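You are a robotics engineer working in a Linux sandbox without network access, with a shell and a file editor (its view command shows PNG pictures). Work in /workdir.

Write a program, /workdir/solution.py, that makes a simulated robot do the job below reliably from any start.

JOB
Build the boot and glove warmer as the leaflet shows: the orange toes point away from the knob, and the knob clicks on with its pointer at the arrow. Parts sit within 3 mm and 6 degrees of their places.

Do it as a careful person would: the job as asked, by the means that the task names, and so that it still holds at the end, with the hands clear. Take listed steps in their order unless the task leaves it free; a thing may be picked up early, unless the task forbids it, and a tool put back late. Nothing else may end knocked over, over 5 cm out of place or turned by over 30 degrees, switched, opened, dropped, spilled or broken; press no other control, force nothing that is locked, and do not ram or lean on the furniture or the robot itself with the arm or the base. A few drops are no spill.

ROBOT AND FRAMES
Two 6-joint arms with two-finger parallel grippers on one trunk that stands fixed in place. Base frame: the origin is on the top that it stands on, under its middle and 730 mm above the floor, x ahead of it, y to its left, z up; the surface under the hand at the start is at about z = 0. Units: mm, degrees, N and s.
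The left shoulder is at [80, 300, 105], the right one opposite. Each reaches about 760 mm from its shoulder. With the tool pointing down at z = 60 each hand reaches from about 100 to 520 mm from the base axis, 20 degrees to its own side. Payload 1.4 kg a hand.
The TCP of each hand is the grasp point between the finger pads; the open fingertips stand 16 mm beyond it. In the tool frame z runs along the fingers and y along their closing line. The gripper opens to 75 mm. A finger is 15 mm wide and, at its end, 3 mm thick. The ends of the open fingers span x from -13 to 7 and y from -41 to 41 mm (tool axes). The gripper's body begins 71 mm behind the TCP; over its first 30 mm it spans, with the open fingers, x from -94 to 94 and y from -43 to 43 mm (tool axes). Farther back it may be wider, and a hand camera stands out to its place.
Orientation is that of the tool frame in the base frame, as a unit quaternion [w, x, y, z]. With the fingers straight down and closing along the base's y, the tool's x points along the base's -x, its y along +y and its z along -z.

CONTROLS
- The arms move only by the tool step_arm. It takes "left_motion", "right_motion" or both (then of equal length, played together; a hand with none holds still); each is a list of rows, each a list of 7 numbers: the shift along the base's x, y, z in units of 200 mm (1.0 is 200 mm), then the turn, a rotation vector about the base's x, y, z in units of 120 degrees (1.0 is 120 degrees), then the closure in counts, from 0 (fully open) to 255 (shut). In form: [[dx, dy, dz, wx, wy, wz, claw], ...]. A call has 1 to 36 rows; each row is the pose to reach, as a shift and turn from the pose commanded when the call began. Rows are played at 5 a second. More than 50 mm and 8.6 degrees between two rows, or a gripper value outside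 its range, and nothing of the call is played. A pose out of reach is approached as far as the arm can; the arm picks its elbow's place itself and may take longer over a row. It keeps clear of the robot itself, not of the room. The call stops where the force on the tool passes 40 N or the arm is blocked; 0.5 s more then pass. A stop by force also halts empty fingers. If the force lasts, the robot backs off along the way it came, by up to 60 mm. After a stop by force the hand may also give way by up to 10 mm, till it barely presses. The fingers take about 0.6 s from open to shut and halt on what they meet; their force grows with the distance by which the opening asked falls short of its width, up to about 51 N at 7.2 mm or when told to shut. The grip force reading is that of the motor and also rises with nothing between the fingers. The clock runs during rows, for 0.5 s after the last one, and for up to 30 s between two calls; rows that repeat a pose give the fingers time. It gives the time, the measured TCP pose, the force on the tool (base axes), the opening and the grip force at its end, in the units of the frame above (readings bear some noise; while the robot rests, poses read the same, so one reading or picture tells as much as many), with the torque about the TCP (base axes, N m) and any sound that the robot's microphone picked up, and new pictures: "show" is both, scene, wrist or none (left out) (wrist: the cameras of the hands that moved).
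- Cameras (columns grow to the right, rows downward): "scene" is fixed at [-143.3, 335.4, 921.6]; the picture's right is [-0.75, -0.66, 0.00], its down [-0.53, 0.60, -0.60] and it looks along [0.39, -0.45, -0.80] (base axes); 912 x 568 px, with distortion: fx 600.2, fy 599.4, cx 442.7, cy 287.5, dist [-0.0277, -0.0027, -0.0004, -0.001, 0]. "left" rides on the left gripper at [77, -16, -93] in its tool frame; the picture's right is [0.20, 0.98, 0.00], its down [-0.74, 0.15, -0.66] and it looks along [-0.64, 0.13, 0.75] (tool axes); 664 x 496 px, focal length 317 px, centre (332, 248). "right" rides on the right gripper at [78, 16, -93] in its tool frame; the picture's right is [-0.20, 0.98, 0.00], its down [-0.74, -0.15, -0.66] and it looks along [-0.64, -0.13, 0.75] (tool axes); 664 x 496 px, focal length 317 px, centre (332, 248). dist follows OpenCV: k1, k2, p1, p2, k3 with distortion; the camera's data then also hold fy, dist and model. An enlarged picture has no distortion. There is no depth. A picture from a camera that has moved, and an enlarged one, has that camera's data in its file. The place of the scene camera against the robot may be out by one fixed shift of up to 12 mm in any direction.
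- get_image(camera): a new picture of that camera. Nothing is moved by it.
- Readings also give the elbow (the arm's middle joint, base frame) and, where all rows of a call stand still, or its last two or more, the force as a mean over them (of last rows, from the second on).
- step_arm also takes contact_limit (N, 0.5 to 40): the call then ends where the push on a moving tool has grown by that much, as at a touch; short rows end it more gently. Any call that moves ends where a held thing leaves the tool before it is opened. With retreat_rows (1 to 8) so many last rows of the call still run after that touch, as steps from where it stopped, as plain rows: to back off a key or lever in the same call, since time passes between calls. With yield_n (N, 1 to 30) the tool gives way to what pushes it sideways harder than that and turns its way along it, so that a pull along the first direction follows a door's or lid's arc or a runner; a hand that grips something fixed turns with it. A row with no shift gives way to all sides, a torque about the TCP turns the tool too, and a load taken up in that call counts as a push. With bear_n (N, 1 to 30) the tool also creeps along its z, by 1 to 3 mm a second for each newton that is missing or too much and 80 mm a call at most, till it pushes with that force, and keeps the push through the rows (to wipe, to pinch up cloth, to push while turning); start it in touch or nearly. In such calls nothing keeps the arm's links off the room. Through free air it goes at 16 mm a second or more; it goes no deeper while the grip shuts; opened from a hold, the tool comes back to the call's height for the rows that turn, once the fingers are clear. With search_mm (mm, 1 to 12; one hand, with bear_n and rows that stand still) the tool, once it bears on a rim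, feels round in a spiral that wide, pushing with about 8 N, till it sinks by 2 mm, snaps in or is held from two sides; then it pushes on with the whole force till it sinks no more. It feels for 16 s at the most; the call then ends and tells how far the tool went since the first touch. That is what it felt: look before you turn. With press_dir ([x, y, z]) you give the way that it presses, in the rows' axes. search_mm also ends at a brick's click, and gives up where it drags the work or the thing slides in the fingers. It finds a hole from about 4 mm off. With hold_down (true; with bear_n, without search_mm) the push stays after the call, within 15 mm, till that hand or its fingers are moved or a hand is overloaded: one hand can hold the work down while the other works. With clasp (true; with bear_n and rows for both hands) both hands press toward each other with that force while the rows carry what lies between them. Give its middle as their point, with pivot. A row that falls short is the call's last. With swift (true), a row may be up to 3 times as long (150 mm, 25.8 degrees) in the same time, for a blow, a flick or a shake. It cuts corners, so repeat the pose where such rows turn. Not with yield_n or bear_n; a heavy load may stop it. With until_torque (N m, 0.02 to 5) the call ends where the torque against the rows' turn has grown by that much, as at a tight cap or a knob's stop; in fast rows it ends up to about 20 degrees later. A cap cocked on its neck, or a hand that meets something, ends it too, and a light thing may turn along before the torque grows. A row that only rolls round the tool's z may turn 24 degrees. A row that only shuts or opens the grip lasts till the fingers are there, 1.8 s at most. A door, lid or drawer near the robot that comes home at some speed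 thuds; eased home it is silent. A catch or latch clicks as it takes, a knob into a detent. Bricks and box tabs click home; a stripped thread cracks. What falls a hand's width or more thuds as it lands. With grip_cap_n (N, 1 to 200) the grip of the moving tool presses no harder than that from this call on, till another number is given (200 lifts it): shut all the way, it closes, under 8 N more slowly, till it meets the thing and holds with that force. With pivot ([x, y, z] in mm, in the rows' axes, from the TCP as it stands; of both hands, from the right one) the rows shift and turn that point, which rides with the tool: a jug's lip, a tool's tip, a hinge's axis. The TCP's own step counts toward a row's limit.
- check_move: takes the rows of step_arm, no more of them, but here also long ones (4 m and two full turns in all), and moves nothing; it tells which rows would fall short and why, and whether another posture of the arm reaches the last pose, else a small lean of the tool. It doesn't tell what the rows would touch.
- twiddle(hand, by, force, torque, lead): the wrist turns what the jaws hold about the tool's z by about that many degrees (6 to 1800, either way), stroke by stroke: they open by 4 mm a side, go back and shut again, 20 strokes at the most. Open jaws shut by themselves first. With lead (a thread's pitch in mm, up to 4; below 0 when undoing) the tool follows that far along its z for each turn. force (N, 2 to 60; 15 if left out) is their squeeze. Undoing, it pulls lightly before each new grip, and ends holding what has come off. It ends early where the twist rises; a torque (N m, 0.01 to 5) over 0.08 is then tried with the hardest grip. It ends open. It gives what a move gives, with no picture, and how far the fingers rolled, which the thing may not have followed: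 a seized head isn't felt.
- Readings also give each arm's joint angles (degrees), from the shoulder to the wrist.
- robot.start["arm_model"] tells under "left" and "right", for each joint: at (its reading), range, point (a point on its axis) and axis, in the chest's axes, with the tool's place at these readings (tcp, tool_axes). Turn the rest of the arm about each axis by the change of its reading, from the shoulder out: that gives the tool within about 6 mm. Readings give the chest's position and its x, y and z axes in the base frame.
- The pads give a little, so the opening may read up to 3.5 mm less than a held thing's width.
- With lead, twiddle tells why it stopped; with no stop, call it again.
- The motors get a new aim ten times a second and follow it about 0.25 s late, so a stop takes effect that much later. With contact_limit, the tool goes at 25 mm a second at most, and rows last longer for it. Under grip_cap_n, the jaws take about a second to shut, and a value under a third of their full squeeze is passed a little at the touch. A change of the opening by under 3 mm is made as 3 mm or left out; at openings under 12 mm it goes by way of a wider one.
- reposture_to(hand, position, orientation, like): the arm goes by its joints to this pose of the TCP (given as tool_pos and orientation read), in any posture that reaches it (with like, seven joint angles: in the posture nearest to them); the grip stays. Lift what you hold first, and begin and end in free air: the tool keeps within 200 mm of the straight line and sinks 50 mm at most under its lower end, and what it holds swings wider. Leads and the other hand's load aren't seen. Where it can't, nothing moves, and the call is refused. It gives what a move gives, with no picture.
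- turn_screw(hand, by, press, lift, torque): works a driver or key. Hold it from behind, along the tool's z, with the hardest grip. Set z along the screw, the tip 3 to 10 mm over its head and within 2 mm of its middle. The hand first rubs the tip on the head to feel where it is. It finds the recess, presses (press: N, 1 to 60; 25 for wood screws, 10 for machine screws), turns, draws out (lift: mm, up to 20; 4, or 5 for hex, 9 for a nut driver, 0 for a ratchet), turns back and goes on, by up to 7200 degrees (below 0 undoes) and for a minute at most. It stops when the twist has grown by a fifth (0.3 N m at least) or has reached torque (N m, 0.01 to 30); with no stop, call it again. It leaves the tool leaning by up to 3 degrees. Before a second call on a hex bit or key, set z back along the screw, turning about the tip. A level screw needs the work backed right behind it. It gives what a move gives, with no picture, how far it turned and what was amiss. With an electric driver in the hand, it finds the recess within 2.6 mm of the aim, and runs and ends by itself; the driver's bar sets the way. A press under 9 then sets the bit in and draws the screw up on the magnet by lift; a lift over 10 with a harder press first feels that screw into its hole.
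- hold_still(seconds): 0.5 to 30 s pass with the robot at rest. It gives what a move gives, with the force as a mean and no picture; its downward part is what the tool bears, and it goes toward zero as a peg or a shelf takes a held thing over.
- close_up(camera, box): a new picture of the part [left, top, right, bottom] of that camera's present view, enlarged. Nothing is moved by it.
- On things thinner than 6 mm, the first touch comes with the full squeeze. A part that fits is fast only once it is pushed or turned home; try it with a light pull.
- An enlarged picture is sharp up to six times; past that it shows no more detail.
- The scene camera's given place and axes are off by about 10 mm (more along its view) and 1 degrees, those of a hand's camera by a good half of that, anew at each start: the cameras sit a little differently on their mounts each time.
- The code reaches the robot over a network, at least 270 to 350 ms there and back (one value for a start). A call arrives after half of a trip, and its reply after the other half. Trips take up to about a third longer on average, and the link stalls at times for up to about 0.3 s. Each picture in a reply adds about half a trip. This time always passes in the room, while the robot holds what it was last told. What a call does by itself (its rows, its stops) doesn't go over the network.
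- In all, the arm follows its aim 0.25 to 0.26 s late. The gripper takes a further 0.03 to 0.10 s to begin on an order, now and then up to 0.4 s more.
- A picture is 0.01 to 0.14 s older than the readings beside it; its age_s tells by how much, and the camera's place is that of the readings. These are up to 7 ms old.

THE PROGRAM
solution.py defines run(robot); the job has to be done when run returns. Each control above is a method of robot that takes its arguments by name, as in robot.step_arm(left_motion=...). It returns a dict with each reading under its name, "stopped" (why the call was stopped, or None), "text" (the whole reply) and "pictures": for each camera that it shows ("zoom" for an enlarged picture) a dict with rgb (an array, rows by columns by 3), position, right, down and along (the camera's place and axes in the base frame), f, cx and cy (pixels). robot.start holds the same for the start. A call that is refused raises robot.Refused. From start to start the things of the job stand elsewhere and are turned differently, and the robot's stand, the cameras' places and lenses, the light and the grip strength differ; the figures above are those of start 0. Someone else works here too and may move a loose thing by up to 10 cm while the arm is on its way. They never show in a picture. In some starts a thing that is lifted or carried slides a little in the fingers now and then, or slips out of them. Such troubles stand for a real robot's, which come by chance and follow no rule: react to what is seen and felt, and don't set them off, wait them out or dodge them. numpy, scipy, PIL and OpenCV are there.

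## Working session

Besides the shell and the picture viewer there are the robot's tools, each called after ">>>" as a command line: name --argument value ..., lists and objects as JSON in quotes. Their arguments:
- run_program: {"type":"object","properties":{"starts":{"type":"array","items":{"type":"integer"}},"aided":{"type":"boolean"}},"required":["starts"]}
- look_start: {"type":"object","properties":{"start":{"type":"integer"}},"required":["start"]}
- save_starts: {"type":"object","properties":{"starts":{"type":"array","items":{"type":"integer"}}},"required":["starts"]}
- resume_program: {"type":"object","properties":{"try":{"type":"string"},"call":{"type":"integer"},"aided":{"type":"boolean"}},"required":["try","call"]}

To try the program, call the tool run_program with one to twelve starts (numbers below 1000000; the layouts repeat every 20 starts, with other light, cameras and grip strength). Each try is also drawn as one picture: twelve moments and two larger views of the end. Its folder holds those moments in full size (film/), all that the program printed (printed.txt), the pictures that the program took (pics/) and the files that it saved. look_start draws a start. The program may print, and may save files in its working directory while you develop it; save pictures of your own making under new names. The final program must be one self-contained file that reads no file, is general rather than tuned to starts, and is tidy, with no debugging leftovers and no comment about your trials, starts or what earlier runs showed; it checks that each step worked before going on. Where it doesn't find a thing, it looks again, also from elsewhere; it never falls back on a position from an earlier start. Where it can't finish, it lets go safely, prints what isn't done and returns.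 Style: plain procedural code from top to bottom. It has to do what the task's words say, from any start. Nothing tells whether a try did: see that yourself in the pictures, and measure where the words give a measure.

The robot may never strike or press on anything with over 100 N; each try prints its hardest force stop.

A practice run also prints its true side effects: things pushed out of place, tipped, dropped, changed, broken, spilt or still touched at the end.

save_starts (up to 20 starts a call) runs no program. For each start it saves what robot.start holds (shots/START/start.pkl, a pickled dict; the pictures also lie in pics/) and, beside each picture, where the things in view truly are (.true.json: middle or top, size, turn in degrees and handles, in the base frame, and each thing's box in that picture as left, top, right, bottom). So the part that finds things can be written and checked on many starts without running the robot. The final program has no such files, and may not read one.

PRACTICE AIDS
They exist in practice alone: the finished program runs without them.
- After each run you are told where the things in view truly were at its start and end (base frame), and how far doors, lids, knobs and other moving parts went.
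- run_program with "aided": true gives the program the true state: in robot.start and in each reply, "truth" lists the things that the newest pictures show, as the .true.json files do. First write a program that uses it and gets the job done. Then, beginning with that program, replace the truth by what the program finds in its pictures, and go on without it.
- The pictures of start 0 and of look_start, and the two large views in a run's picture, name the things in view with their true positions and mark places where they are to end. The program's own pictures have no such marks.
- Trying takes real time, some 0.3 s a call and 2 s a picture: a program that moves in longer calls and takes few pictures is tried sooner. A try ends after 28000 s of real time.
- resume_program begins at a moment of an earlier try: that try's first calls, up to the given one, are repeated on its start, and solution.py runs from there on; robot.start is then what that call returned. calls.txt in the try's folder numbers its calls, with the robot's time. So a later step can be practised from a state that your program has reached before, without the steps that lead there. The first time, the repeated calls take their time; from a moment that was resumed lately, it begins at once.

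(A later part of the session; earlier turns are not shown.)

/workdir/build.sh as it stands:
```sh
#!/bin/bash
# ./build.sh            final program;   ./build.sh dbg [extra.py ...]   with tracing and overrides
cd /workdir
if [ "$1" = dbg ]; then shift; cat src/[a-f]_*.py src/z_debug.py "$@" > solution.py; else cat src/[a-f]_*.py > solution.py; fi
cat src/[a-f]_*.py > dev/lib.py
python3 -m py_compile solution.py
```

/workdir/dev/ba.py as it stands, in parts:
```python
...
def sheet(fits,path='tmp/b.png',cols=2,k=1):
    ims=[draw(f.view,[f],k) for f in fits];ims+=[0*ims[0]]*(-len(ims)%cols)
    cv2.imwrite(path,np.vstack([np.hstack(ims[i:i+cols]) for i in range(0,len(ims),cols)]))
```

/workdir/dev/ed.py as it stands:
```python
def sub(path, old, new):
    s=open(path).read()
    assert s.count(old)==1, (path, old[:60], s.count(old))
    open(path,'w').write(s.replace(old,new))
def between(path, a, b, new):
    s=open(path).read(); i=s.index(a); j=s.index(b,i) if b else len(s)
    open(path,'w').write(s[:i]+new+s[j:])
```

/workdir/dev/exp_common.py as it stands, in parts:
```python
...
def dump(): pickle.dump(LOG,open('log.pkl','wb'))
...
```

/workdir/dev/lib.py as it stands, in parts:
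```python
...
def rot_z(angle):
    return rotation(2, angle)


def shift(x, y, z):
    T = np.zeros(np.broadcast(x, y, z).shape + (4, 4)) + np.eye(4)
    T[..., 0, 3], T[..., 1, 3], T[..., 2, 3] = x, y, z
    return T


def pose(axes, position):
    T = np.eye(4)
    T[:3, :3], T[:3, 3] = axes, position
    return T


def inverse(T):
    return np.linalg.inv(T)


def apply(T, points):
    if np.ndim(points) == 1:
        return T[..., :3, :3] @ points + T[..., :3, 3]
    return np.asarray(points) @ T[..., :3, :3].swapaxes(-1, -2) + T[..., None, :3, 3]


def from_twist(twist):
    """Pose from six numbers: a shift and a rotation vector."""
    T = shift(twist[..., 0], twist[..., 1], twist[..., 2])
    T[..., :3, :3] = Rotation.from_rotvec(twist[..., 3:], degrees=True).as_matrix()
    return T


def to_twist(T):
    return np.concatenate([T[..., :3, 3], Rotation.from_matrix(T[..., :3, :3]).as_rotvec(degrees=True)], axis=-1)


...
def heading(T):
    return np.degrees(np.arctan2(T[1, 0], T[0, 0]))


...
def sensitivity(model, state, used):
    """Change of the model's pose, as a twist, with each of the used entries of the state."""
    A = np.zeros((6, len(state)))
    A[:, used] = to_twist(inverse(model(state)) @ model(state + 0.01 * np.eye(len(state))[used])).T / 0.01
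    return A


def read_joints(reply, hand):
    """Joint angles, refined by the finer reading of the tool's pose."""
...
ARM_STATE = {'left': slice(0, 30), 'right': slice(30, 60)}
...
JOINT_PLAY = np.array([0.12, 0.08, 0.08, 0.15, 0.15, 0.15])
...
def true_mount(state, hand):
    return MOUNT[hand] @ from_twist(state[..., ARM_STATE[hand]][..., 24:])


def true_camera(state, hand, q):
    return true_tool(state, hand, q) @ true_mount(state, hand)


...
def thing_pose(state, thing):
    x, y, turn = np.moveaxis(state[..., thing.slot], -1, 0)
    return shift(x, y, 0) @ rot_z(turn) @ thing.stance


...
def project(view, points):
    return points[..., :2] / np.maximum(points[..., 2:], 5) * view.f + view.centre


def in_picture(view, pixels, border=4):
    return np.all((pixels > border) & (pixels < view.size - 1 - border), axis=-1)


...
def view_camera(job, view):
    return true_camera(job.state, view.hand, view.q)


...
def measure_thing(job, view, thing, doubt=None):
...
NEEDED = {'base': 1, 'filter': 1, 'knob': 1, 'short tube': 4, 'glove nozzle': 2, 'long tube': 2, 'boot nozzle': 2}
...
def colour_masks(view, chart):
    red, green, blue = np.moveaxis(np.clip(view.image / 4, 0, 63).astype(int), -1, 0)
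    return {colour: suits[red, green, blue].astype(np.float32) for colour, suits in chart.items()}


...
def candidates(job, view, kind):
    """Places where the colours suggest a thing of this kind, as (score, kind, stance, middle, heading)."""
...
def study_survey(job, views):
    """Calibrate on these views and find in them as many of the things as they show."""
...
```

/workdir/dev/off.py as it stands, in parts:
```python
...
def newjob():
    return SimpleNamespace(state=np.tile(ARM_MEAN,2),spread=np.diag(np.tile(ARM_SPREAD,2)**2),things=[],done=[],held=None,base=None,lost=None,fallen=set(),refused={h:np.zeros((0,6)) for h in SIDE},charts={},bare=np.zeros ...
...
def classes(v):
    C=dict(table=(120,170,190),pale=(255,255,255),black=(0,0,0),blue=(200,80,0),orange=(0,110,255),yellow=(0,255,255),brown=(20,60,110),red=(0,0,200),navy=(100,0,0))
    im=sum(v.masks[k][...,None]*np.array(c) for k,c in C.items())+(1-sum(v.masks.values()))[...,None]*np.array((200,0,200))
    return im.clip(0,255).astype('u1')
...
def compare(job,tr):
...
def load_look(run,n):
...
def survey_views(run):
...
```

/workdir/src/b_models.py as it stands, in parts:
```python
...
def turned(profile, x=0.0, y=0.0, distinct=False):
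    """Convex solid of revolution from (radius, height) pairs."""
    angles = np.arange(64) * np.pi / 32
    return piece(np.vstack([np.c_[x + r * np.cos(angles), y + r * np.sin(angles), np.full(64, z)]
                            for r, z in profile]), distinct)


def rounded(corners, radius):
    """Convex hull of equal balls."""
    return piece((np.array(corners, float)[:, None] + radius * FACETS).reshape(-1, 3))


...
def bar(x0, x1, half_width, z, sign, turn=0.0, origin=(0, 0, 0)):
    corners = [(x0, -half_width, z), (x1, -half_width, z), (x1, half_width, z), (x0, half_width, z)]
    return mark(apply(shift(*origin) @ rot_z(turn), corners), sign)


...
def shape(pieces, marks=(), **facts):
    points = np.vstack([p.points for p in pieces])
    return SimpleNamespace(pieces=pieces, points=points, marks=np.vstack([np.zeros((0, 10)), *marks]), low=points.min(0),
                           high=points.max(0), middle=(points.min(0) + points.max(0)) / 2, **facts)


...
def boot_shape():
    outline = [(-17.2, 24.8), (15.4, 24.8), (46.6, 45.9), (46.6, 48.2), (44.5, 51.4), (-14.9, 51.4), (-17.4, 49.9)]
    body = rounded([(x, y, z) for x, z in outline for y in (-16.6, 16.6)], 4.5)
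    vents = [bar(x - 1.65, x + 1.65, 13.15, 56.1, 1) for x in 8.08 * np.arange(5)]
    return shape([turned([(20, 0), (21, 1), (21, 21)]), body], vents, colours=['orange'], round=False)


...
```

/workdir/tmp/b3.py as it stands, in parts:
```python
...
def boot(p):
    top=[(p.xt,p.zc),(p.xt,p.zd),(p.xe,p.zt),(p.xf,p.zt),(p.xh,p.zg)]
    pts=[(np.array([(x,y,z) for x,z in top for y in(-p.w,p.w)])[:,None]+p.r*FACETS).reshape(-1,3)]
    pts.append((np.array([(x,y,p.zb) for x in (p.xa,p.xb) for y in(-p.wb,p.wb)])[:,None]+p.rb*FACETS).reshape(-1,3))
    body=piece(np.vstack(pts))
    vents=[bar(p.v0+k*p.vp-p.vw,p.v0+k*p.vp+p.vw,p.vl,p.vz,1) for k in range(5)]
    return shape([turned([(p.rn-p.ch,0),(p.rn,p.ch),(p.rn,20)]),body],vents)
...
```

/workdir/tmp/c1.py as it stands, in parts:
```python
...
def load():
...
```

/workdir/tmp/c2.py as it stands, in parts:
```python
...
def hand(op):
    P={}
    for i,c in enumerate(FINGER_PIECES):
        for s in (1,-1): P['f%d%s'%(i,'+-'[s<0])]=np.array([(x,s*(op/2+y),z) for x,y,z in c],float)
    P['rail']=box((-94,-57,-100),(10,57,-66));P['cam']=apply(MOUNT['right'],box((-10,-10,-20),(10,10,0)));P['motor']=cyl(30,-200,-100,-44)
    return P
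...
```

```bash
cd /workdir && sed -n 104,236p runs/013_start54/trace.txt | grep -v "^   base" | cut -c1-210; cat tmp/v.py
```

```text
LOOK_AT c60 [ 143.3 -244.7    9. ] missing {'knob': 1}
  c61 t155.6 l n10 [185.   34.4 242.8]  F [-0.3  0.7 -0.5] w 74.9   
  c62 t158.3 l n9 [ 217.  -252.5  183.3]  F [-4.1  8.1 -4.4] w 74.9   
  c63 t159.3 l n1 [ 215.9 -252.8  183.9]  F [-0.3  2.1 -0.2] w 74.9   
 LOOK 22 0.3s seen ['ba', 'gl', 'bo', 'sh', 'kn'] shares 0.89/106 0.83/19 0.95/179 1.00/94 1.00/16 0.97/38 play [-0.04 -0.2  -0.12 -0.06  0.03  0.04] unsure []
CHOOSE_PICK c63 knob
  (0.1s)
PICK c63 knob right at [ 143.4 -244.6 1411.7] tilt -6
  c64 t162.1 l n7 [142.2 -25.2 268.4]  F [ 0.4 -2.3  3.1] w 74.9   
  c65 t165.8 l n14 [390.8 340.7 251.3]  F [-1.9 -1.4 -2.8] w 74.9   
  c66 t169.4 l n14 [ 40.  638.7 231.2]  F [-0.1  2.8  2.9] w 74.9   
  c67 t174.3 r n20 [ 147.4 -243.5  265. ]  F [-1.   1.3  0.3] w 52.1   
  c68 t176.5 r n7 [ 140.2 -246.1   54. ]  F [1.7 0.8 1.4] w 52.1   
  c69 t177.5 r n1 [ 139.9 -246.2   54. ]  F [-0.5  0.2  1. ] w 52.1   
 LOOK 23 0.2s seen ['bo', 'lo', 'kn'] shares 0.84/31 0.00/0 0.96/71 0.93/39 play [-0.03  0.04  0.05  0.02  0.03  0.02] unsure []
  c70 t179.1 r n2 [ 145.6 -244.7   35.2]  F [1.3 0.5 1.4] w 52.1   
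  c71 t180.1 r n1 [ 145.2 -244.8   34.7]  F [-0.9 -0.1  1.2] w 52.1   
 LOOK 24 0.2s seen ['bo', 'lo', 'kn'] shares 1.00/27 0.00/0 0.97/63 0.95/41 play [-0.11  0.01  0.01  0.08  0.06  0.03] unsure []
  c72 t181.7 r n2 [ 144.9 -244.1   20.2]  F [-0.6 -0.2  0.6] w 52.1   
  c73 t182.7 r n1 [ 144.8 -244.1   20.3]  F [-0.6  0.2  0.5] w 52.1   
 LOOK 25 0.2s seen ['lo', 'kn'] shares 1.00/16 0.00/0 0.98/43 0.95/41 play [-0.09  0.    0.01  0.04  0.09  0.03] unsure []
  c74 t185.2 r n5 [ 144.8 -244.6   19.9]  F [0.2 0.4 0.4] w 28.8   
  c75 t186.7 r n3 [ 145.5 -244.1   49.1] part [ -97.5 -340.7   28.9] F [ 0.7 -1.1 -1.9] w 28.8   
  c76 t187.7 r n1 [ 145.6 -244.2   49. ] part [ -97.4 -340.8   28.8] F [-0.5  0.6 -1.1] w 28.8   
 LOOK 26 0.2s seen ['bo', 'lo'] shares 1.00/24 0.00/0 0.95/18 0.00/0 0.93/57 play [-0.05  0.02  0.01 -0.02  0.    0.01] unsure []
   held slip [ 0.6 -0.  -0.2  0.  -0.2 -0. ] in base [ -97.2 -340.4   29.2] axis [0.4 0.2] head -24.3 est-true [-14.8  -4.7   0.2] true [159.0, -239.0, 38.0] yaw 65.0 tilt 0
CHOOSE_GOAL c76 
  (0.0s)
PUSH_HOME c76 knob [-46.   0.  60.]
  c77 t189.8 r n4 [ 146.5 -242.9  166.1] part [ -91.7 -338.   146.7] F [-0.8  0.5 -2.8] w 28.8   
  c78 t193.6 r n15 [ 284.5 -100.6  236.8] part [  50.1 -188.5  220.6] F [ 1.3 -0.8  0.6] w 28.3   
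  c79 t197.4 r n15 [195.3  98.4 158.8] part [-46.    2.3 139.1] F [-0.6 -4.7 -3.2] w 28.3   
  c80 t198.7 r n2 [193.1  96.4 105.5] part [-48.3  -0.1  85.8] F [1.  1.4 0.6] w 28.3   
  c81 t199.7 r n1 [192.9  95.9 106.2] part [-48.5  -0.5  86.5] F [0.2 2.2 0.5] w 28.3   
 LOOK 27 0.3s seen [] shares 1.00/24 0.16/76 0.35/23 0.00/0 0.00/0 play [0. 0. 0. 0. 0. 0.] unsure []
   held slip [ 0.6 -0.1  0.   0.1 -0.1 -0. ] in base [-48.5  -0.4  86.3] axis [0.2 0.6] head 179.5 est-true [-11.8   1.3 -27.7] true [206.0, 95.0, 123.0] yaw -90.0 tilt 3
  c82 t201.1 r n1 [194.9  95.2  99.6] part [-46.3  -0.8  79.7] F [1.4 3.6 1.1] w 28.3   
  c83 t202.1 r n1 [194.7  95.2  99.3] part [-46.5  -0.8  79.5] F [0.6 1.4 0.7] w 28.3   
 LOOK 28 0.3s seen [] shares 1.00/24 0.21/99 0.50/30 0.00/0 play [0. 0. 0. 0. 0. 0.] unsure []
   held slip [ 0.6 -0.1  0.1  0.1 -0.2 -0. ] in base [-46.5  -0.8  79.4] axis [-0.1 -0.2] head -179.8 est-true [ -9.9  -0.3 -26.6] true [206.0, 96.0, 115.0] yaw -90.0 tilt 3
  c84 t203.8 r n2 [195.4  96.3  97.4] part [-45.9   0.4  77.5] F [ 0.2 -2.9 -1.1] w 28.3   
  c85 t205.0 r n2 [196.5  96.4  94.1] part [-44.8   0.4  74.1] F [-0.6  0.7  1.6] w 28.3   
  c86 t206.0 r n1 [195.7  96.6  94.4] part [-45.6   0.5  74.4] F [1.9 2.9 1.9] w 28.3   
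  c87 t208.6 r n9 [196.1  93.5  64.6] part [-45.2  -2.6  44.7] F [0.8 1.6 0.7] w 28.3 bear_n=8  
  c88 t211.0 r n8 [195.3  93.3  62.1] part [-45.5  -2.1  42.2] F [-2.4 -0.2 12.3] w 28.3 bear_n=16  
  c89 t213.5 r n8 [194.8  93.1  61.1] part [-45.8  -1.8  41.3] F [-4.3 -4.2 17.6] w 28.3 bear_n=22  
  c90 t215.9 r n8 [194.5  92.7  55.9] part [-45.8  -2.   36.2] F [-7.5 -8.3 24.3] w 28.3 bear_n=28  
  c91 t218.3 r n8 [194.4  92.3  55. ] part [-45.7  -2.2  35.2] F [ -7.8 -10.7  28. ] w 28.3 bear_n=30  
  c92 t221.2 r n10 [196.   93.3  61.5] part [-44.7  -1.8  41.6] F [-3.2 -7.3  7.9] w 28.3 bear_n=1  
  c93 t222.2 r n1 [196.   93.3  61.4] part [-44.7  -1.8  41.5] F [-3.7 -5.8  8.1] w 28.3   
 LOOK 29 0.3s seen [] shares 0.00/0 0.00/0 0.00/0 0.13/55 0.34/13 0.00/0 play [0. 0. 0. 0. 0. 0.] unsure []
   held slip [ 0.6 -0.1  0.1  0.1 -0.2 -0. ] in base [-44.7  -1.8  41.5] axis [-1.9 -2.7] head 179.7 est-true [-10.3  -2.7 -29.5] true [208.0, 97.0, 80.0] yaw -90.0 tilt 7
  c94 t224.8 r n7 [197.   88.9  75.1] part [-44.2  -7.   55.1] F [ 0.5 -1.4 -0.6] w 28.3   
  c95 t225.8 r n1 [196.8  89.   74.8] part [-44.4  -7.   54.8] F [-0.4 -1.4 -0.4] w 28.3   
 LOOK 30 0.2s seen [] shares 0.00/0 0.00/0 0.00/0 0.15/67 0.46/25 0.00/0 play [0. 0. 0. 0. 0. 0.] unsure []
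   held slip [ 0.6 -0.1  0.1  0.1 -0.2 -0. ] in base [-44.4  -7.   54.8] axis [-0.4 -0.3] head 179.6 est-true [ -9.8  -1.5 -27.2] true [208.0, 91.0, 91.0] yaw -90.0 tilt 4
CHOOSE_GOAL c95 
  (0.0s)
PUSH_HOME c95 knob [-46.   0.  60.]
  c96 t227.7 r n3 [193.   96.6 158.8] part [-48.3   0.5 138.8] F [ 0.5  0.  -0.8] w 28.3   
  c97 t229.0 r n2 [196.8  94.9 106.6] part [-44.7  -1.4  86.6] F [ 0.3 -1.5 -0.9] w 28.3   
  c98 t230.0 r n1 [196.7  94.9 106.7] part [-44.7  -1.4  86.7] F [-0.4 -0.3 -0.7] w 28.3   
 LOOK 31 0.3s seen [] shares 1.00/24 0.17/84 0.48/30 0.00/0 0.94/15 play [0. 0. 0. 0. 0. 0.] unsure []
   held slip [ 0.5 -0.1 -0.4  0.1  0.  -0. ] in base [-44.8  -1.3  87.2] axis [0.2 0.5] head -179.4 est-true [-10.1   0.3 -27.8] true [208.0, 95.0, 124.0] yaw -90.0 tilt 4
  c99 t231.4 r n1 [196.8  96.8 100.5] part [-44.7   0.7  80.9] F [-0.3 -0.9 -0.1] w 28.3   
  c100 t232.5 r n1 [195.2  96.2  95. ] part [-46.3   0.1  75.5] F [0.9 0.9 0.1] w 28.3   
  c101 t233.5 r n1 [194.9  96.6  96.3] part [-46.5   0.6  76.7] F [1.4 3.4 1.4] w 28.3   
  c102 t234.5 r n1 [195.3  96.5  96.1] part [-46.2   0.5  76.5] F [-0.2  0.5 -0.9] w 28.3   
 LOOK 32 0.3s seen [] shares 1.00/24 0.20/94 0.49/30 0.00/0 play [0. 0. 0. 0. 0. 0.] unsure []
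   held slip [ 0.4 -0.2 -0.4  0.1  0.2 -0. ] in base [-46.1   0.5  76.6] axis [-0.3 -0.1] head 179.8 est-true [-11.5   0.  -27.4] true [208.0, 97.0, 113.0] yaw -91.0 tilt 4
  c103 t236.0 r n1 [195.7  96.3  95.7] part [-46.    0.2  76.2] F [0.6 1.2 0.8] w 28.3   
  c104 t238.6 r n9 [196.5  93.4  66.4] part [-45.1  -2.6  46.9] F [0.3 1.9 0.7] w 28.3 bear_n=8  
  c105 t241.0 r n8 [196.1  93.3  61.8] part [-45.2  -2.   42.3] F [-2.6 -1.1 10.8] w 28.3 bear_n=16  
  c106 t243.4 r n8 [195.7  93.4  60.6] part [-45.2  -1.4  41.3] F [-5.1 -4.3 18.3] w 28.3 bear_n=22  
  c107 t245.8 r n8 [195.   92.7  55.6] part [-45.7  -1.8  36.2] F [-8.  -8.9 24.6] w 28.3 bear_n=28  
  c108 t248.2 r n8 [194.7  92.7  55. ] part [-45.9  -1.7  35.7] F [ -8.7 -10.7  27.8] w 28.3 bear_n=30  
  c109 t251.1 r n10 [196.   93.8  61.2] part [-45.   -1.1  41.8] F [-3.2 -5.5  8.4] w 28.3 bear_n=1  
  c110 t252.1 r n1 [196.   93.8  61.1] part [-45.   -1.2  41.7] F [-3.9 -6.9  8.5] w 28.3   
 LOOK 33 0.2s seen [] shares 0.00/0 0.00/0 0.00/0 0.14/61 0.34/13 0.00/0 play [0. 0. 0. 0. 0. 0.] unsure []
   held slip [ 0.4 -0.2 -0.4  0.1  0.2 -0. ] in base [-45.   -1.2  41.7] axis [-1.5 -3.2] head -179.6 est-true [-10.6  -2.1 -28.3] true [208.0, 97.0, 79.0] yaw -90.0 tilt 7
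  c111 t254.7 r n7 [196.4  89.9  72. ] part [-45.1  -6.   52.5] F [-0.9 -3.7 -2.7] w 28.3   
  c112 t255.7 r n1 [197.4  89.5  71.9] part [-44.   -6.4  52.4] F [-0.3 -1.6 -0.4] w 28.3   
 LOOK 34 0.3s seen [] shares 0.00/0 0.00/0 0.00/0 0.14/62 0.36/18 0.00/0 play [0. 0. 0. 0. 0. 0.] unsure []
   held slip [ 0.4 -0.2 -0.4  0.1  0.2 -0. ] in base [-44.   -6.4  52.4] axis [-0.1 -0.4] head -179.7 est-true [-10.4  -1.9 -26.6] true [209.0, 92.0, 88.0] yaw -90.0 tilt 4
CHOOSE_GOAL c112 
  (2.1s)
SET_DOWN c112 [ 342.6 -216.7    0. ]
  c113 t259.9 r n4 [198.   90.7 189.3] part [-43.3  -3.8 169.9] F [-0.3 -4.4 -4. ] w 28.3   
  c114 t265.0 r n21 [ 345.3 -215.8  170.7] part [ 104.6 -312.3  151.2] F [1.2 0.2 1. ] w 28.3   
  c115 t266.6 r n4 [ 342.2 -216.1   47.7] part [  99.9 -313.1   28.2] F [1.  0.4 1.6] w 28.3   
  c116 t267.6 r n1 [ 341.1 -216.3   47.1] part [  98.7 -313.3   27.6] F [ 0.5  0.5 -0.4] w 28.3   
 LOOK 35 0.2s seen ['bo', 'lo'] shares 1.00/24 0.31/11 0.00/0 0.00/0 0.76/28 0.70/38 play [ 0.17 -0.04 -0.06 -0.02 -0.22  0.05] unsure []
   held slip [ 0.4 -0.2 -0.7  0.2  0.5  0. ] in base [ 101.7 -308.4   35.9] axis [-1.4 -0.6] head 25.8 est-true [-13.1  -3.5  -9.1] true [356.0, -209.0, 54.0] yaw 115.0 tilt 3
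  c117 t269.4 r n3 [ 344.8 -215.1   30.3] part [ 102.7 -311.9   11.2] F [-0.1 -0.4  1.4] w 28.3   
  c118 t270.4 r n1 [ 343.  -215.8   27. ] part [ 100.8 -312.6    7.8] F [1.8 1.4 1.3] w 28.3   
  c119 t271.5 r n1 [ 342.7 -215.8   27. ] part [ 100.5 -312.6    7.8] F [ 0.1 -0.3  0. ] w 28.3   
 LOOK 36 0.2s seen ['bo', 'lo'] shares 0.96/23 0.44/8 0.00/0 0.00/0 0.79/33 0.69/25 play [ 0.22 -0.06 -0.1  -0.1  -0.32  0.13] unsure []
   held slip [ 0.5 -0.1 -1.1  0.1  0.8  0. ] in base [ 100.9 -310.8    9. ] axis [ 0.3 -0.1] head 25.3 est-true [-12.7  -1.9  -9. ] true [355.0, -213.0, 27.0] yaw 115.0 tilt 2
  c120 t273.1 r n2 [ 344.2 -215.1   20.9] part [ 101.9 -311.9    2.2] F [-0.8  0.3  0.2] w 28.3   
  c121 t275.1 r n6 [ 344.4 -215.     9.6] part [ 102.1 -311.9   -9.1] F [0.7 0.  2.5] w 28.3 bear_n=2  
  c122 t276.7 r n3 [ 342.8 -215.8    8.2]  F [ 1.2 -0.2 -0.4] w 52.3   
  c123 t278.1 r n3 [ 342.3 -216.1   42. ]  F [ 0.6 -0.1  0.7] w 52.3   
  c124 t279.2 r n1 [ 342.3 -216.1   41.9]  F [-0.1 -0.4 -0.2] w 52.3   
 LOOK 37 0.3s seen ['bo', 'lo', 'kn'] shares 0.47/14 0.00/0 0.00/0 0.68/32 0.73/33 0.65/28 play [ 0.03 -0.08 -0.08 -0.   -0.04  0.  ] unsure []
CHOOSE_PICK c124 knob
  (0.1s)
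PICK c124 knob right at [ 343.  -216.9   25.7] tilt 0
  c125 t281.0 r n2 [ 343.3 -217.1   91.5]  F [-3.  -1.3 -2.7] w 52.3   
  c126 t282.4 r n3 [ 345.  -216.3   57. ]  F [-2.3  0.7 -0.2] w 52.3   
  c127 t283.4 r n1 [ 344.9 -216.3   57. ]  F [-0.5  0.6 -1.1] w 52.3   
 LOOK 38 0.2s seen ['lo', 'kn'] shares 0.52/30 0.80/24 0.72/31 play [ 0.04 -0.03 -0.04 -0.07 -0.04 -0.01] unsure []
  c128 t285.0 r n2 [ 342.  -217.    36.2]  F [2.5 0.9 0.2] w 52.3   
  c129 t286.0 r n1 [ 341.8 -216.8   36.2]  F [ 1.2 -0.2  1.2] w 52.3   
 LOOK 39 0.2s seen ['lo'] shares 0.33/28 0.82/23 0.53/23 play [ 0.03 -0.01 -0.    0.03 -0.06  0.02] unsure []
LOOK_AT c129 [  18. -726.   25.] missing {'knob': 1}
import sys;sys.path.insert(0,'dev')
from off import *
# usage: v.py run n[:x0,y0,x1,y1] ... ; k scale
run=sys.argv[1];ims=[];k=float(sys.argv[2]);raw='raw' in sys.argv
for a in sys.argv[3:]:
    if a=='raw': continue
    n,*box=a.split(':');job,v=load_look(run,int(n));F=[] if raw else redo(job,v)
    if raw: v.image=v.rgb.astype('f4')
    im=draw(v,F,k)
    if box: x0,y0,x1,y1=[int(int(x)*k) for x in box[0].split(',')];im=im[y0:y1,x0:x1]
    ims.append(im)
H=max(i.shape[0] for i in ims);W=max(i.shape[1] for i in ims)
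ims=[np.pad(i,((0,H-i.shape[0]),(0,W-i.shape[1]),(0,0))) for i in ims];c=max(1,min(len(ims),1500//W))
ims+=[0*ims[0]]*(-len(ims)%c)
cv2.imwrite('tmp/b.png',np.vstack([np.hstack(ims[i:i+c]) for i in range(0,len(ims),c)]))
```

```bash
cd /workdir && ./build.sh dbg && OMP_NUM_THREADS=1 python3 tmp/v.py 013_start54 2 25:150,100,520,400 26:150,100,520,400 27:150,100,520,400 35:150,100,520,400
```

```text
(no output)
```

View /workdir/tmp/b.png

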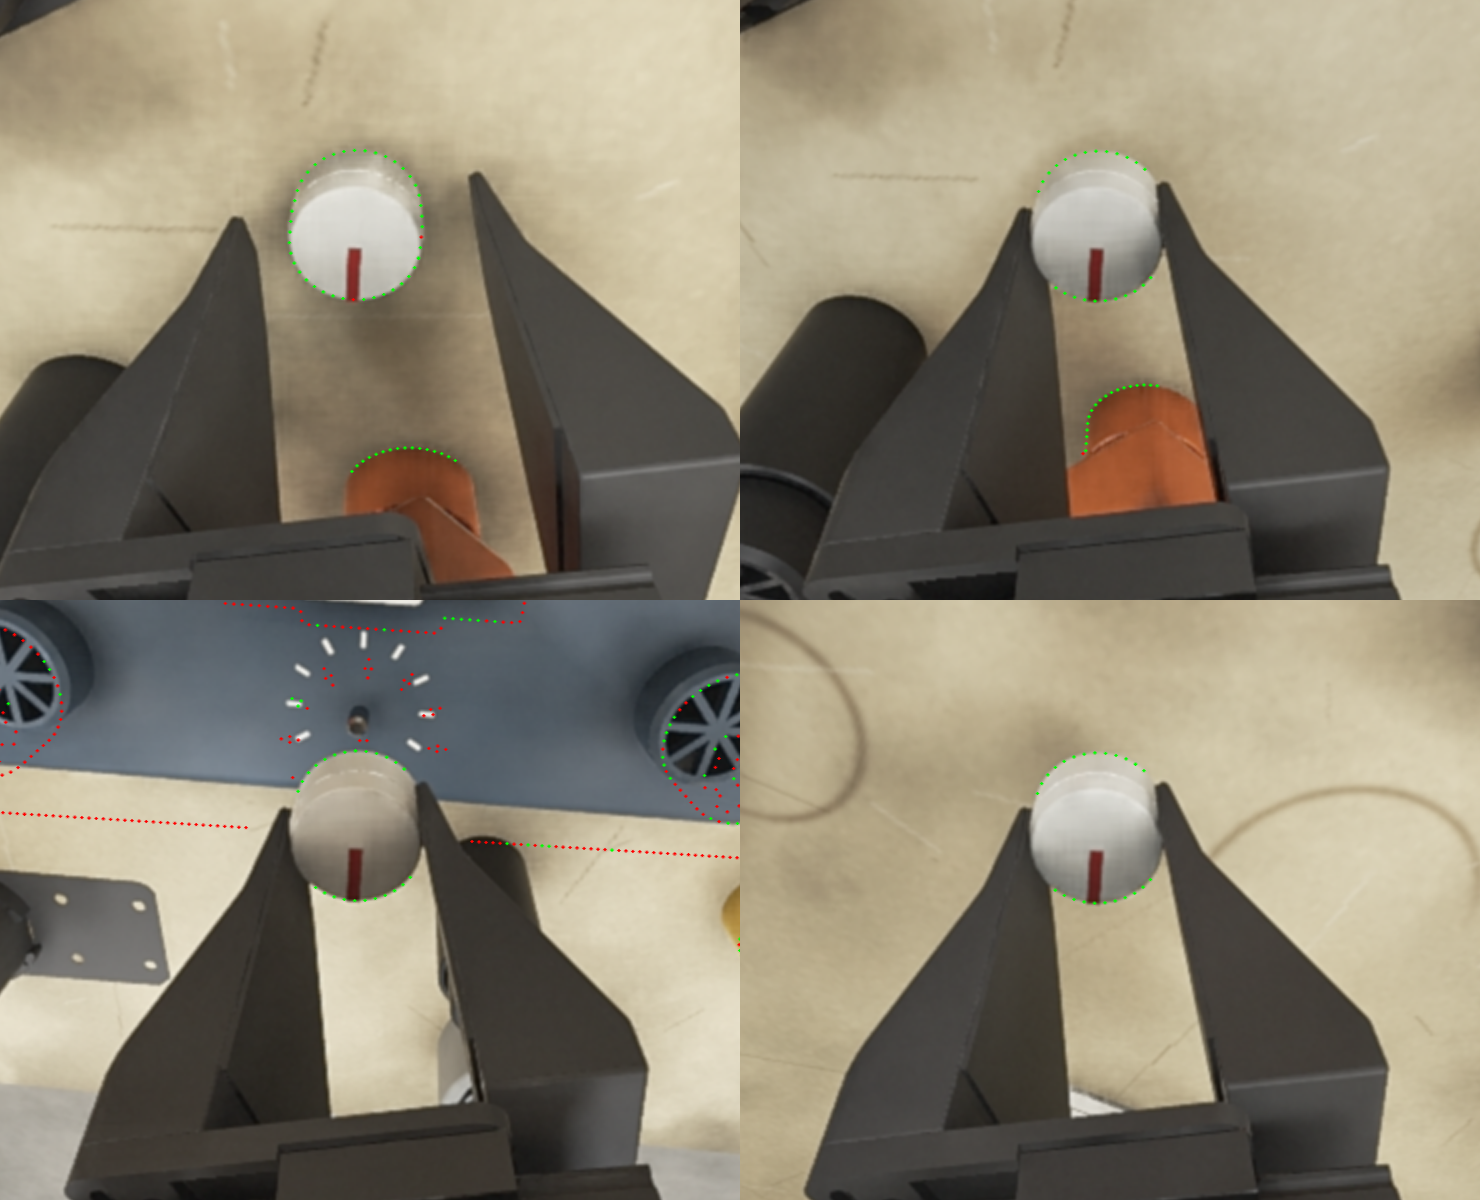

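```bash
cd /workdir && cat tmp/t7.py; cat > tmp/k1.py <<'EOF'
import sys;sys.path.insert(0,'dev')
from off import *
np.set_printoptions(precision=2,suppress=True,linewidth=200)
for n in (13,14,22,23,26,36,45):
    job,v=load_look('013_start54',n)
    sd=np.sqrt(np.diag(job.spread))
    print(n,v.hand);print(' R',job.state[30:60]);print(' sd',sd[30:60])
print('L',job.state[:30])
EOF
OMP_NUM_THREADS=1 python3 tmp/k1.py
```

```text
import sys;sys.path.insert(0,'dev')
from off import *
import glob,os
from multiprocessing import Pool
cv2.setNumThreads(1)
def one(run):
    V,tr=survey_views(run);job=newjob();t0=time.time()
    lib.study_survey(job,V)
    s='%s %ds %s'%(run,time.time()-t0,compare(job,tr))
    for v in V: v.slopes={};v.masks=None
    pickle.dump((job,V,tr),open(f'/tmp/{run}.pkl','wb'))
    return s
if __name__=='__main__':
    runs=sys.argv[1:] or RUNS+['009_start19','009_start22','009_start26']
    with Pool(2) as p:
        for s in p.imap(one,runs): print(s,flush=True)
13 right
 R [ -0.19   1.29  -0.19   3.57   0.98  -2.38  -0.5   -0.1    0.15   0.88  -0.04   0.34  -0.     0.55   0.08   0.43  -0.    -0.     2.9   -1.22  -5.26   0.38  -2.27  -0.     2.49   5.71 -13.96  -0.13
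  -0.52   0.28]
 sd [0.49 0.27 0.57 0.6  0.13 0.25 0.22 0.48 0.45 0.4  0.26 0.18 0.01 0.08 0.08 0.23 0.01 0.01 5.97 3.92 1.94 0.1  0.12 0.01 0.36 0.18 0.1  0.08 0.13 0.06]
14 left
 R [ -0.17   1.35  -0.15   3.61   1.    -2.49  -0.44  -0.1    0.16   0.83   0.03   0.36  -0.     0.57   0.08   0.42  -0.    -0.     3.05  -1.23  -5.14   0.38  -2.31  -0.     2.43   5.7  -13.96  -0.14
  -0.49   0.28]
 sd [0.48 0.26 0.56 0.59 0.12 0.25 0.2  0.48 0.45 0.4  0.25 0.18 0.01 0.08 0.08 0.23 0.01 0.01 5.97 3.92 1.91 0.1  0.12 0.01 0.35 0.17 0.1  0.08 0.13 0.06]
22 left
 R [ -0.17   1.35  -0.14   3.64   1.    -2.51  -0.37  -0.09   0.14   0.82   0.06   0.34  -0.     0.57   0.08   0.42  -0.    -0.     3.15  -1.39  -5.18   0.37  -2.33  -0.     2.43   5.7  -13.96  -0.13
  -0.49   0.27]
 sd [0.48 0.29 0.57 0.6  0.17 0.27 0.2  0.48 0.45 0.4  0.25 0.18 0.01 0.08 0.08 0.23 0.01 0.01 5.92 3.92 1.9  0.1  0.12 0.01 0.35 0.17 0.1  0.08 0.13 0.05]
23 right
 R [ -0.15   1.31  -0.16   3.67   0.99  -2.45  -0.43  -0.08   0.12   0.82   0.04   0.31  -0.     0.57   0.08   0.42  -0.    -0.     3.31  -1.39  -5.33   0.36  -2.32  -0.     2.4    5.7  -13.97  -0.13
  -0.48   0.27]
 sd [0.48 0.29 0.58 0.6  0.17 0.27 0.19 0.48 0.45 0.4  0.24 0.17 0.01 0.08 0.08 0.23 0.01 0.01 5.92 3.92 1.9  0.1  0.12 0.01 0.35 0.17 0.1  0.08 0.13 0.05]
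26 right
 R [ -0.21   1.67  -0.55   4.13   1.03  -2.39  -0.4   -0.04   0.09   0.69   0.02   0.25  -0.     0.55   0.05   0.46  -0.    -0.     3.27  -1.53  -7.38   0.34  -2.3   -0.     2.49   5.78 -13.95  -0.1
  -0.52   0.28]
 sd [0.47 0.27 0.49 0.56 0.12 0.25 0.18 0.48 0.37 0.37 0.23 0.17 0.01 0.08 0.07 0.19 0.01 0.01 5.91 3.92 1.49 0.1  0.12 0.01 0.33 0.17 0.1  0.08 0.12 0.05]
36 right
 R [  0.02   1.69  -1.38   4.49   0.85  -2.17  -0.5   -0.2    0.67   0.45  -0.16   0.23  -0.     0.37   0.08   0.37  -0.    -0.     3.19  -1.55  -8.2    0.28  -2.2   -0.     2.59   5.87 -13.94  -0.05
  -0.56   0.28]
 sd [0.48 0.29 0.46 0.53 0.16 0.22 0.17 0.48 0.3  0.36 0.23 0.15 0.01 0.06 0.07 0.19 0.01 0.01 5.91 3.92 1.44 0.09 0.11 0.01 0.32 0.16 0.1  0.07 0.12 0.05]
45 right
 R [  0.31   1.64  -1.69   4.78   0.73  -2.14  -0.53  -0.25   0.72   0.33  -0.21   0.23  -0.     0.32   0.09   0.31  -0.    -0.     6.28  -0.09  -8.66   0.28  -2.19   0.     2.6    5.91 -13.94  -0.04
  -0.56   0.28]
 sd [0.44 0.31 0.45 0.51 0.18 0.23 0.17 0.47 0.29 0.35 0.23 0.15 0.01 0.05 0.07 0.19 0.01 0.01 2.9  2.77 1.4  0.09 0.11 0.01 0.32 0.16 0.1  0.07 0.11 0.05]
L [  0.21   0.21  -0.48   4.04  -0.91  -0.87   0.27  -0.22   0.63   0.07  -0.61  -0.19   0.     0.12   0.06   0.5    0.     0.     6.4    1.38  -4.11  -0.3   -1.01  -0.     1.8   -6.35 -13.63  -0.33
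  -0.02   0.26]
```

```bash
cd /workdir && cat > tmp/k2.py <<'EOF'
import sys;sys.path.insert(0,'dev')
from off import *
np.set_printoptions(precision=1,suppress=True,linewidth=200)
run=sys.argv[1]
V,tr=survey_views(run);job=newjob()
_ab=lib.absorb;A=[]
def ab(job,v,fit):
    s0=job.state.copy();P=job.spread.copy();r=_ab(job,v,fit);d=job.state-s0
    a=ARM_STATE[v.hand];chi=d[a]@np.linalg.solve(P[a,a],d[a])
    T=view_camera(job,v)@fit.pose
    i=[k for k,w in enumerate(V) if w is v][0]
    if chi>float(sys.argv[2]) or not r: print(i+1,v.hand[0],'ok' if r else 'REJ','at',T[:3,3],'d%.0f'%np.linalg.norm(fit.pose[:3,3]),'%.2f/%d'%(fit.share,fit.count),'chi %.1f'%chi,job.state[a][[1,2,3,20,22]]);A.append(fit)
    return r
lib.absorb=ab
lib.study_survey(job,V);print(compare(job,tr))
from ba import sheet
if A: sheet(A[:12],cols=3,k=.75)
EOF
OMP_NUM_THREADS=1 python3 tmp/k2.py 013_start54 3
```

```text
1 l ok at [186.6 424.4 255.5] d136 0.94/152 chi 6.0 [ 0.   0.   0.   0.  -0.3]
7 r ok at [ 186.1 -424.5  253.2] d136 0.94/152 chi 5.8 [ 0.   0.   0.   0.  -0.3]
2 l ok at [ 252.4 -270.7   -0.1] d599 0.99/140 chi 4.5 [ 0.4  0.4  2.  -0.1 -0.4]
4 l ok at [440.2 328.8  -0. ] d462 0.99/156 chi 13.1 [ 0.9  0.5  2.7 -1.1 -1.8]
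5 l ok at [246.2  95.1   0. ] d512 0.96/110 chi 4.2 [ 0.8  0.3  2.9 -1.7 -1.4]
5 l ok at [218.8 301.    5. ] d392 0.84/124 chi 3.6 [ 0.2  0.3  3.3 -1.9 -1.1]
7 r ok at [ 254.7 -264.7   -0.3] d427 1.00/133 chi 3.2 [ 0.1  0.6  1.1 -3.1 -0.3]
8 r ok at [245.5  96.9   0. ] d481 0.91/462 chi 12.0 [ 0.4  0.2  2.5 -2.2 -0.5]
10 r ok at [ 175.3 -344.5   -0.1] d447 1.00/38 chi 5.4 [-0.5  0.3  4.1 -4.4 -1.2]
11 r ok at [ 97.7 -93.2  -0.1] d511 1.00/29 chi 7.7 [ 0.1  0.1  4.3 -4.  -1.4]
11 r ok at [ 248.2 -266.4    0.1] d412 0.96/162 chi 11.2 [ 0.9  0.3  3.8 -3.1 -1.9]
11 r ok at [ 175.5 -345.7   -0. ] d379 1.00/60 chi 3.4 [ 1.   0.1  3.6 -3.8 -1.9]
12 r ok at [ 247.7 -266.5   -0. ] d548 0.98/128 chi 6.5 [ 1.2  0.1  3.6 -4.2 -2.1]
4 l ok at [436.  329.2  -0.1] d459 0.97/153 chi 3.4 [ 0.3  0.5  3.2 -1.3 -1.3]
 sh:12 sh:11 sh:17 sh:13 lo:11 bo:10/-0 gl:11 lo?:15 bo:12/-0 gl:14 fi:12/0 ba:13/-0 kn:16
```

```bash
cd /workdir && cat > tmp/k3.py <<'EOF'
# per-view free camera fit against the true places -> residual chi2 of each thing
import sys;sys.path.insert(0,'dev')
from off import *
import glob,os
from multiprocessing import Pool
cv2.setNumThreads(1)
def one(run):
    V,tr=survey_views(run);out=[]
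    P=[p for p in map(true_part,tr) if p]
    n=min(int(f[-7:-4]) for f in glob.glob(f'runs/{run}/look*.pkl') if int(f[-7:-4])>12)
    job,_=load_look(run,n)
    things=[t for t in job.things if not t.unsure]
    for v in V:
        F=[]
        for t in things:
            T=thing_pose(job.state,t);c=[p for p in P if p.kind==t.kind and np.linalg.norm(p.pose[:2,3]-T[:2,3])<35]
            if not c or np.linalg.norm((inverse(view_camera(job,v))@T)[:3,3])>620: continue
            f=measure_thing(job,v,t,(3,3,3,1,1,2))
            if f.share>.6 and f.count>16:
                W=shift(*c[0].pose[:2,3],T[2,3])@rot_z(heading(T));F.append((t.kind,f,W))
        v.slopes={}
        if len(F)<4: continue
        C=inverse(view_camera(job,v))
        S=np.diag(np.square([.4,.4,.1,1e-3,1e-3,2]))
        def parts(C):
            for k,f,W in F:
                I=f.information+1e-6*np.eye(6);yield k,f,W,to_twist(inverse(f.pose)@C@W)-np.linalg.solve(I,f.pull),np.linalg.inv(I)
        for it in range(5):
            H=np.zeros((6,6));b=np.zeros(6)
            for k,f,W,m,R in parts(C):
                A=np.array([to_twist(inverse(C@W)@C@from_twist(.01*e)@W)/.01 for e in np.eye(6)]).T
                Wt=np.linalg.inv(R*(2 if k=='base' else 10)+S);H+=A.T@Wt@A;b-=A.T@Wt@m
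            C=C@from_twist(np.linalg.solve(H,b))
        for k,f,W,m,R in parts(C): out.append((run,k,np.linalg.norm(f.pose[:3,3]),f.count,m@np.linalg.solve(R+S,m),m,np.sqrt(np.diag(R)),inverse(f.pose)[:3,3]))
    return out
if __name__=='__main__':
    runs=[os.path.basename(r) for r in sorted(glob.glob('runs/013*')+glob.glob('runs/011*')) if len(glob.glob(r+'/look*'))>13]
    with Pool(2) as p: O=sum(p.map(one,runs),[])
    pickle.dump(O,open('tmp/k3.pkl','wb'))
    for k in NEEDED:
        o=[x for x in O if x[1]==k]
        if not o: continue
        c=np.array([x[4] for x in o]);m=np.array([x[5] for x in o]);s=np.array([x[6] for x in o])
        e=np.array([x[7]/np.linalg.norm(x[7]) for x in o]);depth=np.sum(m[:,:3]*e,1);side=np.cross((0,0,1),e);side/=np.linalg.norm(side,axis=1)[:,None]
        print(k,len(o),'count',np.median([x[3] for x in o]),'chi2',np.percentile(c,[25,50,75,95]),'med',np.median(m,0),'mad',1.5*np.median(abs(m-np.median(m,0)),0),'sd',np.median(s,0),'depth %.1f'%np.median(depth),'pitch %.1f'%np.median(np.sum(m[:,3:]*side,1)))
EOF
OMP_NUM_THREADS=1 timeout 570 python3 tmp/k3.py
```

```text
base 96 count 203.0 chi2 [0.6 1.5 2.7 8.4] med [-0.   0.1 -0.  -0.  -0.1 -0.1] mad [0.4 0.5 0.6 0.2 0.3 0.4] sd [0.5 0.6 0.8 0.3 0.3 0.1] depth 0.1 pitch -0.0
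filter 47 count 95.0 chi2 [ 3.1  7.4 18.  24.7] med [ 0.3 -0.1  1.  -0.1 -0.3 -0.2] mad [0.7 0.7 1.9 0.6 1.1 0.5] sd [0.8 0.4 1.8 0.6 0.5 0.6] depth 1.3 pitch -0.9
knob 32 count 24.0 chi2 [ 1.2  2.1  4.3 10.1] med [ 0.1  1.   4.4  0.6 -0.4 -2.4] mad [2.2 1.9 5.3 2.9 4.3 9. ] sd [ 2.4  2.3 10.1  9.7  9.4 34.6] depth 5.0 pitch -0.1
short tube 160 count 64.0 chi2 [ 3.   6.4 11.2 23.8] med [-1.  -0.2  3.9 -0.   0.   0.1] mad [2.1 2.5 3.  0.5 0.3 4.6] sd [ 1.   1.3  2.6  0.6  0.6 18.2] depth 5.1 pitch 0.3
glove nozzle 69 count 41.0 chi2 [2.  3.  5.5 9.7] med [-0.2  0.1  1.1 -0.1  0.1  0. ] mad [0.9 0.6 3.3 1.2 0.9 7.1] sd [ 1.6  1.3  5.8  1.5  1.5 20.4] depth 1.4 pitch 0.3
long tube 72 count 69.0 chi2 [ 2.5  4.1  6.3 32.9] med [-0.4 -0.1  1.7  0.  -0.2 -0.8] mad [1.1 1.1 2.6 0.5 0.5 7.4] sd [ 1.   1.3  2.5  0.5  0.4 17.6] depth 1.8 pitch 0.4
boot nozzle 81 count 147.0 chi2 [15.2 29.5 40.9 64.1] med [ 1.2 -0.1  4.3 -0.2 -2.1 -0.1] mad [2.2 2.5 2.  0.5 0.4 0.6] sd [0.9 0.8 1.5 0.7 0.6 0.6] depth 5.4 pitch -0.2
```

```bash
cd /workdir && cat tmp/b1.py | head -30; python3 - <<'EOF'
import re
s=open('/workdir/tmp/b3.py').read()
s=s.replace("(p.xe,p.zt),(p.xf,p.zt)","(p.xe,p.ze),(p.xf,p.zt)").replace("p.vl,p.vz,1)","p.vl,p.vz+k*p.vs,1)")
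s=re.sub(r"\nP=dict.*\n","""
for g in G:
    if g['w']=='table': g['K']=np.diag(1/np.square([2,2,.7,.25,.25,3]))
print(sum(g['w']=='table' for g in G))
P=dict(r=4.5,xh=-16.5,zb=24.8,xa=-17,xb=15,wb=16.7,rb=4.3,xt=47,zc=44.5,zd=47,xe=45,ze=50,zt=51.5,xf=-14,zg=50,w=16.6,v0=.8,vp=8.08,vw=1.65,vl=13.15,vz=56,vs=-.2,rn=21,ch=1)
""",s)
open('/workdir/tmp/b3.py','w').write(s)
EOF
OMP_NUM_THREADS=1 timeout 560 python3 tmp/b3.py
```

```text
import sys;sys.path.insert(0,'dev')
from off import *
import glob
# collect near views of each kind, with their poses in the camera frame
out={k:[] for k in ('boot nozzle','glove nozzle','filter','knob','long tube','short tube')}
for d in sorted(glob.glob('runs/011*')):
    for f in sorted(glob.glob(d+'/look*.pkl'))[12:]:
        n=int(f[-7:-4]);D=pickle.load(open(f,'rb'));job=SimpleNamespace(**D['job']);h=D['hand']
        q=read_joints(D['reply'],h);C=true_camera(job.state,h,q)
        items=[(t.kind,inverse(C)@thing_pose(job.state,t),'table') for t in job.things if t.kind in out and not t.unsure]
        if job.held and job.held.hand==h: items.append((job.held.kind,inverse(true_mount(job.state,h))@job.held.pose,'held'))
        for k,T,w in items:
            c=apply(T,SHAPES[k].middle)
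            if c[2]>40 and np.linalg.norm(c)<240 and abs(c[0]/c[2])<.85 and -.7<c[1]/c[2]<.2: out[k].append((d[5:],n,T,w))
pickle.dump(out,open('tmp/near.pkl','wb'));print({k:len(v) for k,v in out.items()})
B=out['boot nozzle'];e=np.array([inverse(b[2])[:3,3]-(15,0,30) for b in B]);e/=np.linalg.norm(e,axis=1)[:,None]
ims=[]
for i in list(np.argsort(-abs(e[:,1]))[:5])+list(np.argsort(-e[:,0])[:3]):
    r,n,T,w=B[i];job,v=load_look(r,n);c=project(v,apply(T,(15,0,28)));s=55*v.f/apply(T,(15,0,28))[2]
    M=np.array([[360/2/s,0,180-c[0]*180/s],[0,180/s,180-c[1]*180/s]]);ims.append(cv2.warpAffine(v.rgb[...,::-1],M,(360,360),flags=cv2.INTER_CUBIC));print(r,n,e[i],w)
cv2.imwrite('tmp/b.png',np.vstack([np.hstack(ims[:4]),np.hstack(ims[4:])]))
185
106
median |res| mm 0.069 n 19373
r=4.40(0.03), xh=-16.45(0.05), zb=26.42(0.05), xa=-16.47(0.05), xb=19.69(0.20), wb=16.41(0.05), rb=4.82(0.06), xt=47.81(0.05), zc=42.77(0.07), zd=44.74(0.15), xe=46.34(0.05), ze=48.29(0.05), zt=51.57(0.04), xf=-13.79(0.06), zg=49.93(0.05), w=16.78(0.02), v0=1.46(0.03), vp=8.13(0.01), vw=1.69(0.00), vl=13.19(0.01), vz=55.44(0.04), vs=-0.40(0.01), rn=21.14(0.01), ch=0.62(0.04)
median |res| mm 0.069 n 19428
r=4.39(0.03), xh=-16.43(0.05), zb=26.62(0.04), xa=-16.62(0.05), xb=20.26(0.19), wb=16.50(0.05), rb=4.73(0.06), xt=47.84(0.05), zc=42.72(0.07), zd=44.96(0.14), xe=46.30(0.05), ze=48.31(0.05), zt=51.57(0.04), xf=-13.83(0.06), zg=49.94(0.05), w=16.80(0.02), v0=1.46(0.03), vp=8.13(0.01), vw=1.69(0.00), vl=13.19(0.01), vz=55.41(0.04), vs=-0.41(0.01), rn=21.15(0.01), ch=0.59(0.04)
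share [0.8 0.9 0.9 1. ]
```

```bash
cd /workdir && python3 - <<'EOF'
import sys;sys.path.insert(0,'dev')
from ed import *
between('src/b_models.py','def boot_shape','def filter_shape','''def boot_shape():
    outline = [(-16.6, 26.3), (20.2, 26.3), (47.7, 42.7), (47.7, 45), (46.2, 48.3), (-13.8, 51.6), (-16.5, 49.9)]
    body = rounded([(x, y, z) for x, z in outline for y in (-16.7, 16.7)], 4.4)
    vents = [bar(8.12 * k - 0.2, 8.12 * k + 3.15, 13.2, 55.4 - 0.41 * k, 1) for k in range(5)]
    return shape([turned([(20.4, 0), (21, 0.6), (21, 23)]), body], vents, colours=['orange'], round=False)


''')
EOF
./build.sh dbg
cat > tmp/k4.py <<'EOF'
# survey calibration quality: prediction error at each hand's first near view of the base (and later far-reaching ones)
import sys;sys.path.insert(0,'dev')
from off import *
import glob,os
from multiprocessing import Pool
cv2.setNumThreads(1)
def targets(run):
    p=f'/tmp/tg_{run}.pkl'
    if os.path.exists(p): return pickle.load(open(p,'rb'))
    out=[];last={}
    for f in sorted(glob.glob(f'runs/{run}/look*.pkl'))[12:]:
        n=int(f[-7:-4]);D=pickle.load(open(f,'rb'));h=D['hand']
        if D['job']['base'] is None or D['job']['held'] is None: continue
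        q=read_joints(D['reply'],h)
        if any(o[0]==h and abs(o[1]-q).max()<25 for o in out): continue
        job,v=load_look(run,n);T=inverse(view_camera(job,v))@thing_pose(job.state,job.base)
        if np.linalg.norm(T[:3,3])>330: continue
        fit=measure_thing(job,v,job.base,(10,10,10,2,2,2))
        if fit.share>.8 and fit.count>150: out.append((h,q,fit.pose))
    pickle.dump(out,open(p,'wb'));return out
def one(run):
    V,tr=survey_views(run);job=newjob();lib.study_survey(job,V)
    b=[t for t in job.things if t.kind=='base'];E=[]
    if b:
        for h,q,P in targets(run):
            model=lambda s:inverse(true_camera(s,h,q+s[...,-6:]))@thing_pose(s,b[0])
            s=np.r_[job.state,np.zeros(6)];A=sensitivity(model,s,np.r_[ARM_STATE[h],b[0].slot,-6:0])
            S=A@block_diag(job.spread,np.diag(JOINT_PLAY**2))@A.T+np.diag([.3]*3+[.03]*3);m=to_twist(inverse(model(s))@P)
            tip=inverse(true_mount(job.state,h))[:3,3]
            E.append((np.linalg.norm(apply(inverse(P),tip)-apply(inverse(model(s)),tip)),m@np.linalg.solve(S,m)))
    c=compare(job,tr)
    return run,np.array(E).reshape(-1,2),' '.join(x for x in c.replace(' MISS','|MISS').replace(' FALSE','|FALSE').replace('] ',']|').split('|') if x.startswith(('MISS','FALSE'))),c.count('?')
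if __name__=='__main__':
    runs=[os.path.basename(r) for a in sys.argv[1:] for r in sorted(glob.glob(f'runs/{a}*'))]
    with Pool(2) as p: O=p.map(one,runs,1)
    for r,E,c,u in O: print(r,'err',E[:,0].max(initial=0).round(1),'chi',E[:,1].max(initial=0).round(0),c,'unsure',u)
    E=np.vstack([o[1] for o in O]);print('err',np.percentile(E[:,0],[50,90,100]),'chi',np.percentile(E[:,1],[50,90,100]))
EOF
OMP_NUM_THREADS=1 timeout 575 python3 tmp/k4.py 013 011_start4
```

```text
(no output)
```

```bash
cd /workdir && ls /tmp/tg_* | wc -l; (OMP_NUM_THREADS=1 nohup python3 tmp/k4.py 013 011_start4 > tmp/k4a.txt 2>&1 &) ; cat > tmp/k5.py <<'EOF'
import sys;sys.path.insert(0,'dev')
from off import *
V,tr=survey_views('013_start68')
job,_=load_look('013_start68',13)
ims=[]
for i,v in enumerate(V):
    for P in ((86-8,-462,9),(275,196,59)):
        c=apply(inverse(view_camera(job,v)),np.array(P,float));u=project(v,c)
        if c[2]>20 and in_picture(v,u):
            v.masks=colour_masks(v,job.charts[v.hand]);M=np.array([[3,0,120-3*u[0]],[0,3,120-3*u[1]]])
            ims.append(np.vstack([cv2.warpAffine(x,M,(240,240),flags=cv2.INTER_CUBIC) for x in (v.image[...,::-1].clip(0,255).astype('u1'),classes(v))]));print(i+1,P,u,c[2].round(),[(round(o[0],2),o[3].round()) for k in ('knob','long tube') for o in candidates(job,v,k) if np.linalg.norm(o[3]-P[:2])<40])
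ims+=[0*ims[0]]*(-len(ims)%6)
cv2.imwrite('tmp/b.png',np.vstack([np.hstack(ims[i:i+6]) for i in range(0,len(ims),6)]))
EOF
OMP_NUM_THREADS=1 python3 tmp/k5.py
```

```text
13
1 (275, 196, 59) [176.4 360.4] 364.0 []
2 (78, -462, 9) [486.8  68.5] 595.0 []
3 (275, 196, 59) [297.  461.8] 286.0 []
8 (275, 196, 59) [283.5 179.8] 502.0 [(np.float32(0.44), array([273., 234.])), (np.float32(0.37), array([273., 216.])), (np.float32(0.5), array([276., 198.]))]
9 (275, 196, 59) [387.3 110.2] 428.0 [(np.float32(0.32), array([273., 192.]))]
11 (78, -462, 9) [304.5 289.9] 392.0 []
12 (78, -462, 9) [243.9 296.5] 424.0 []
```

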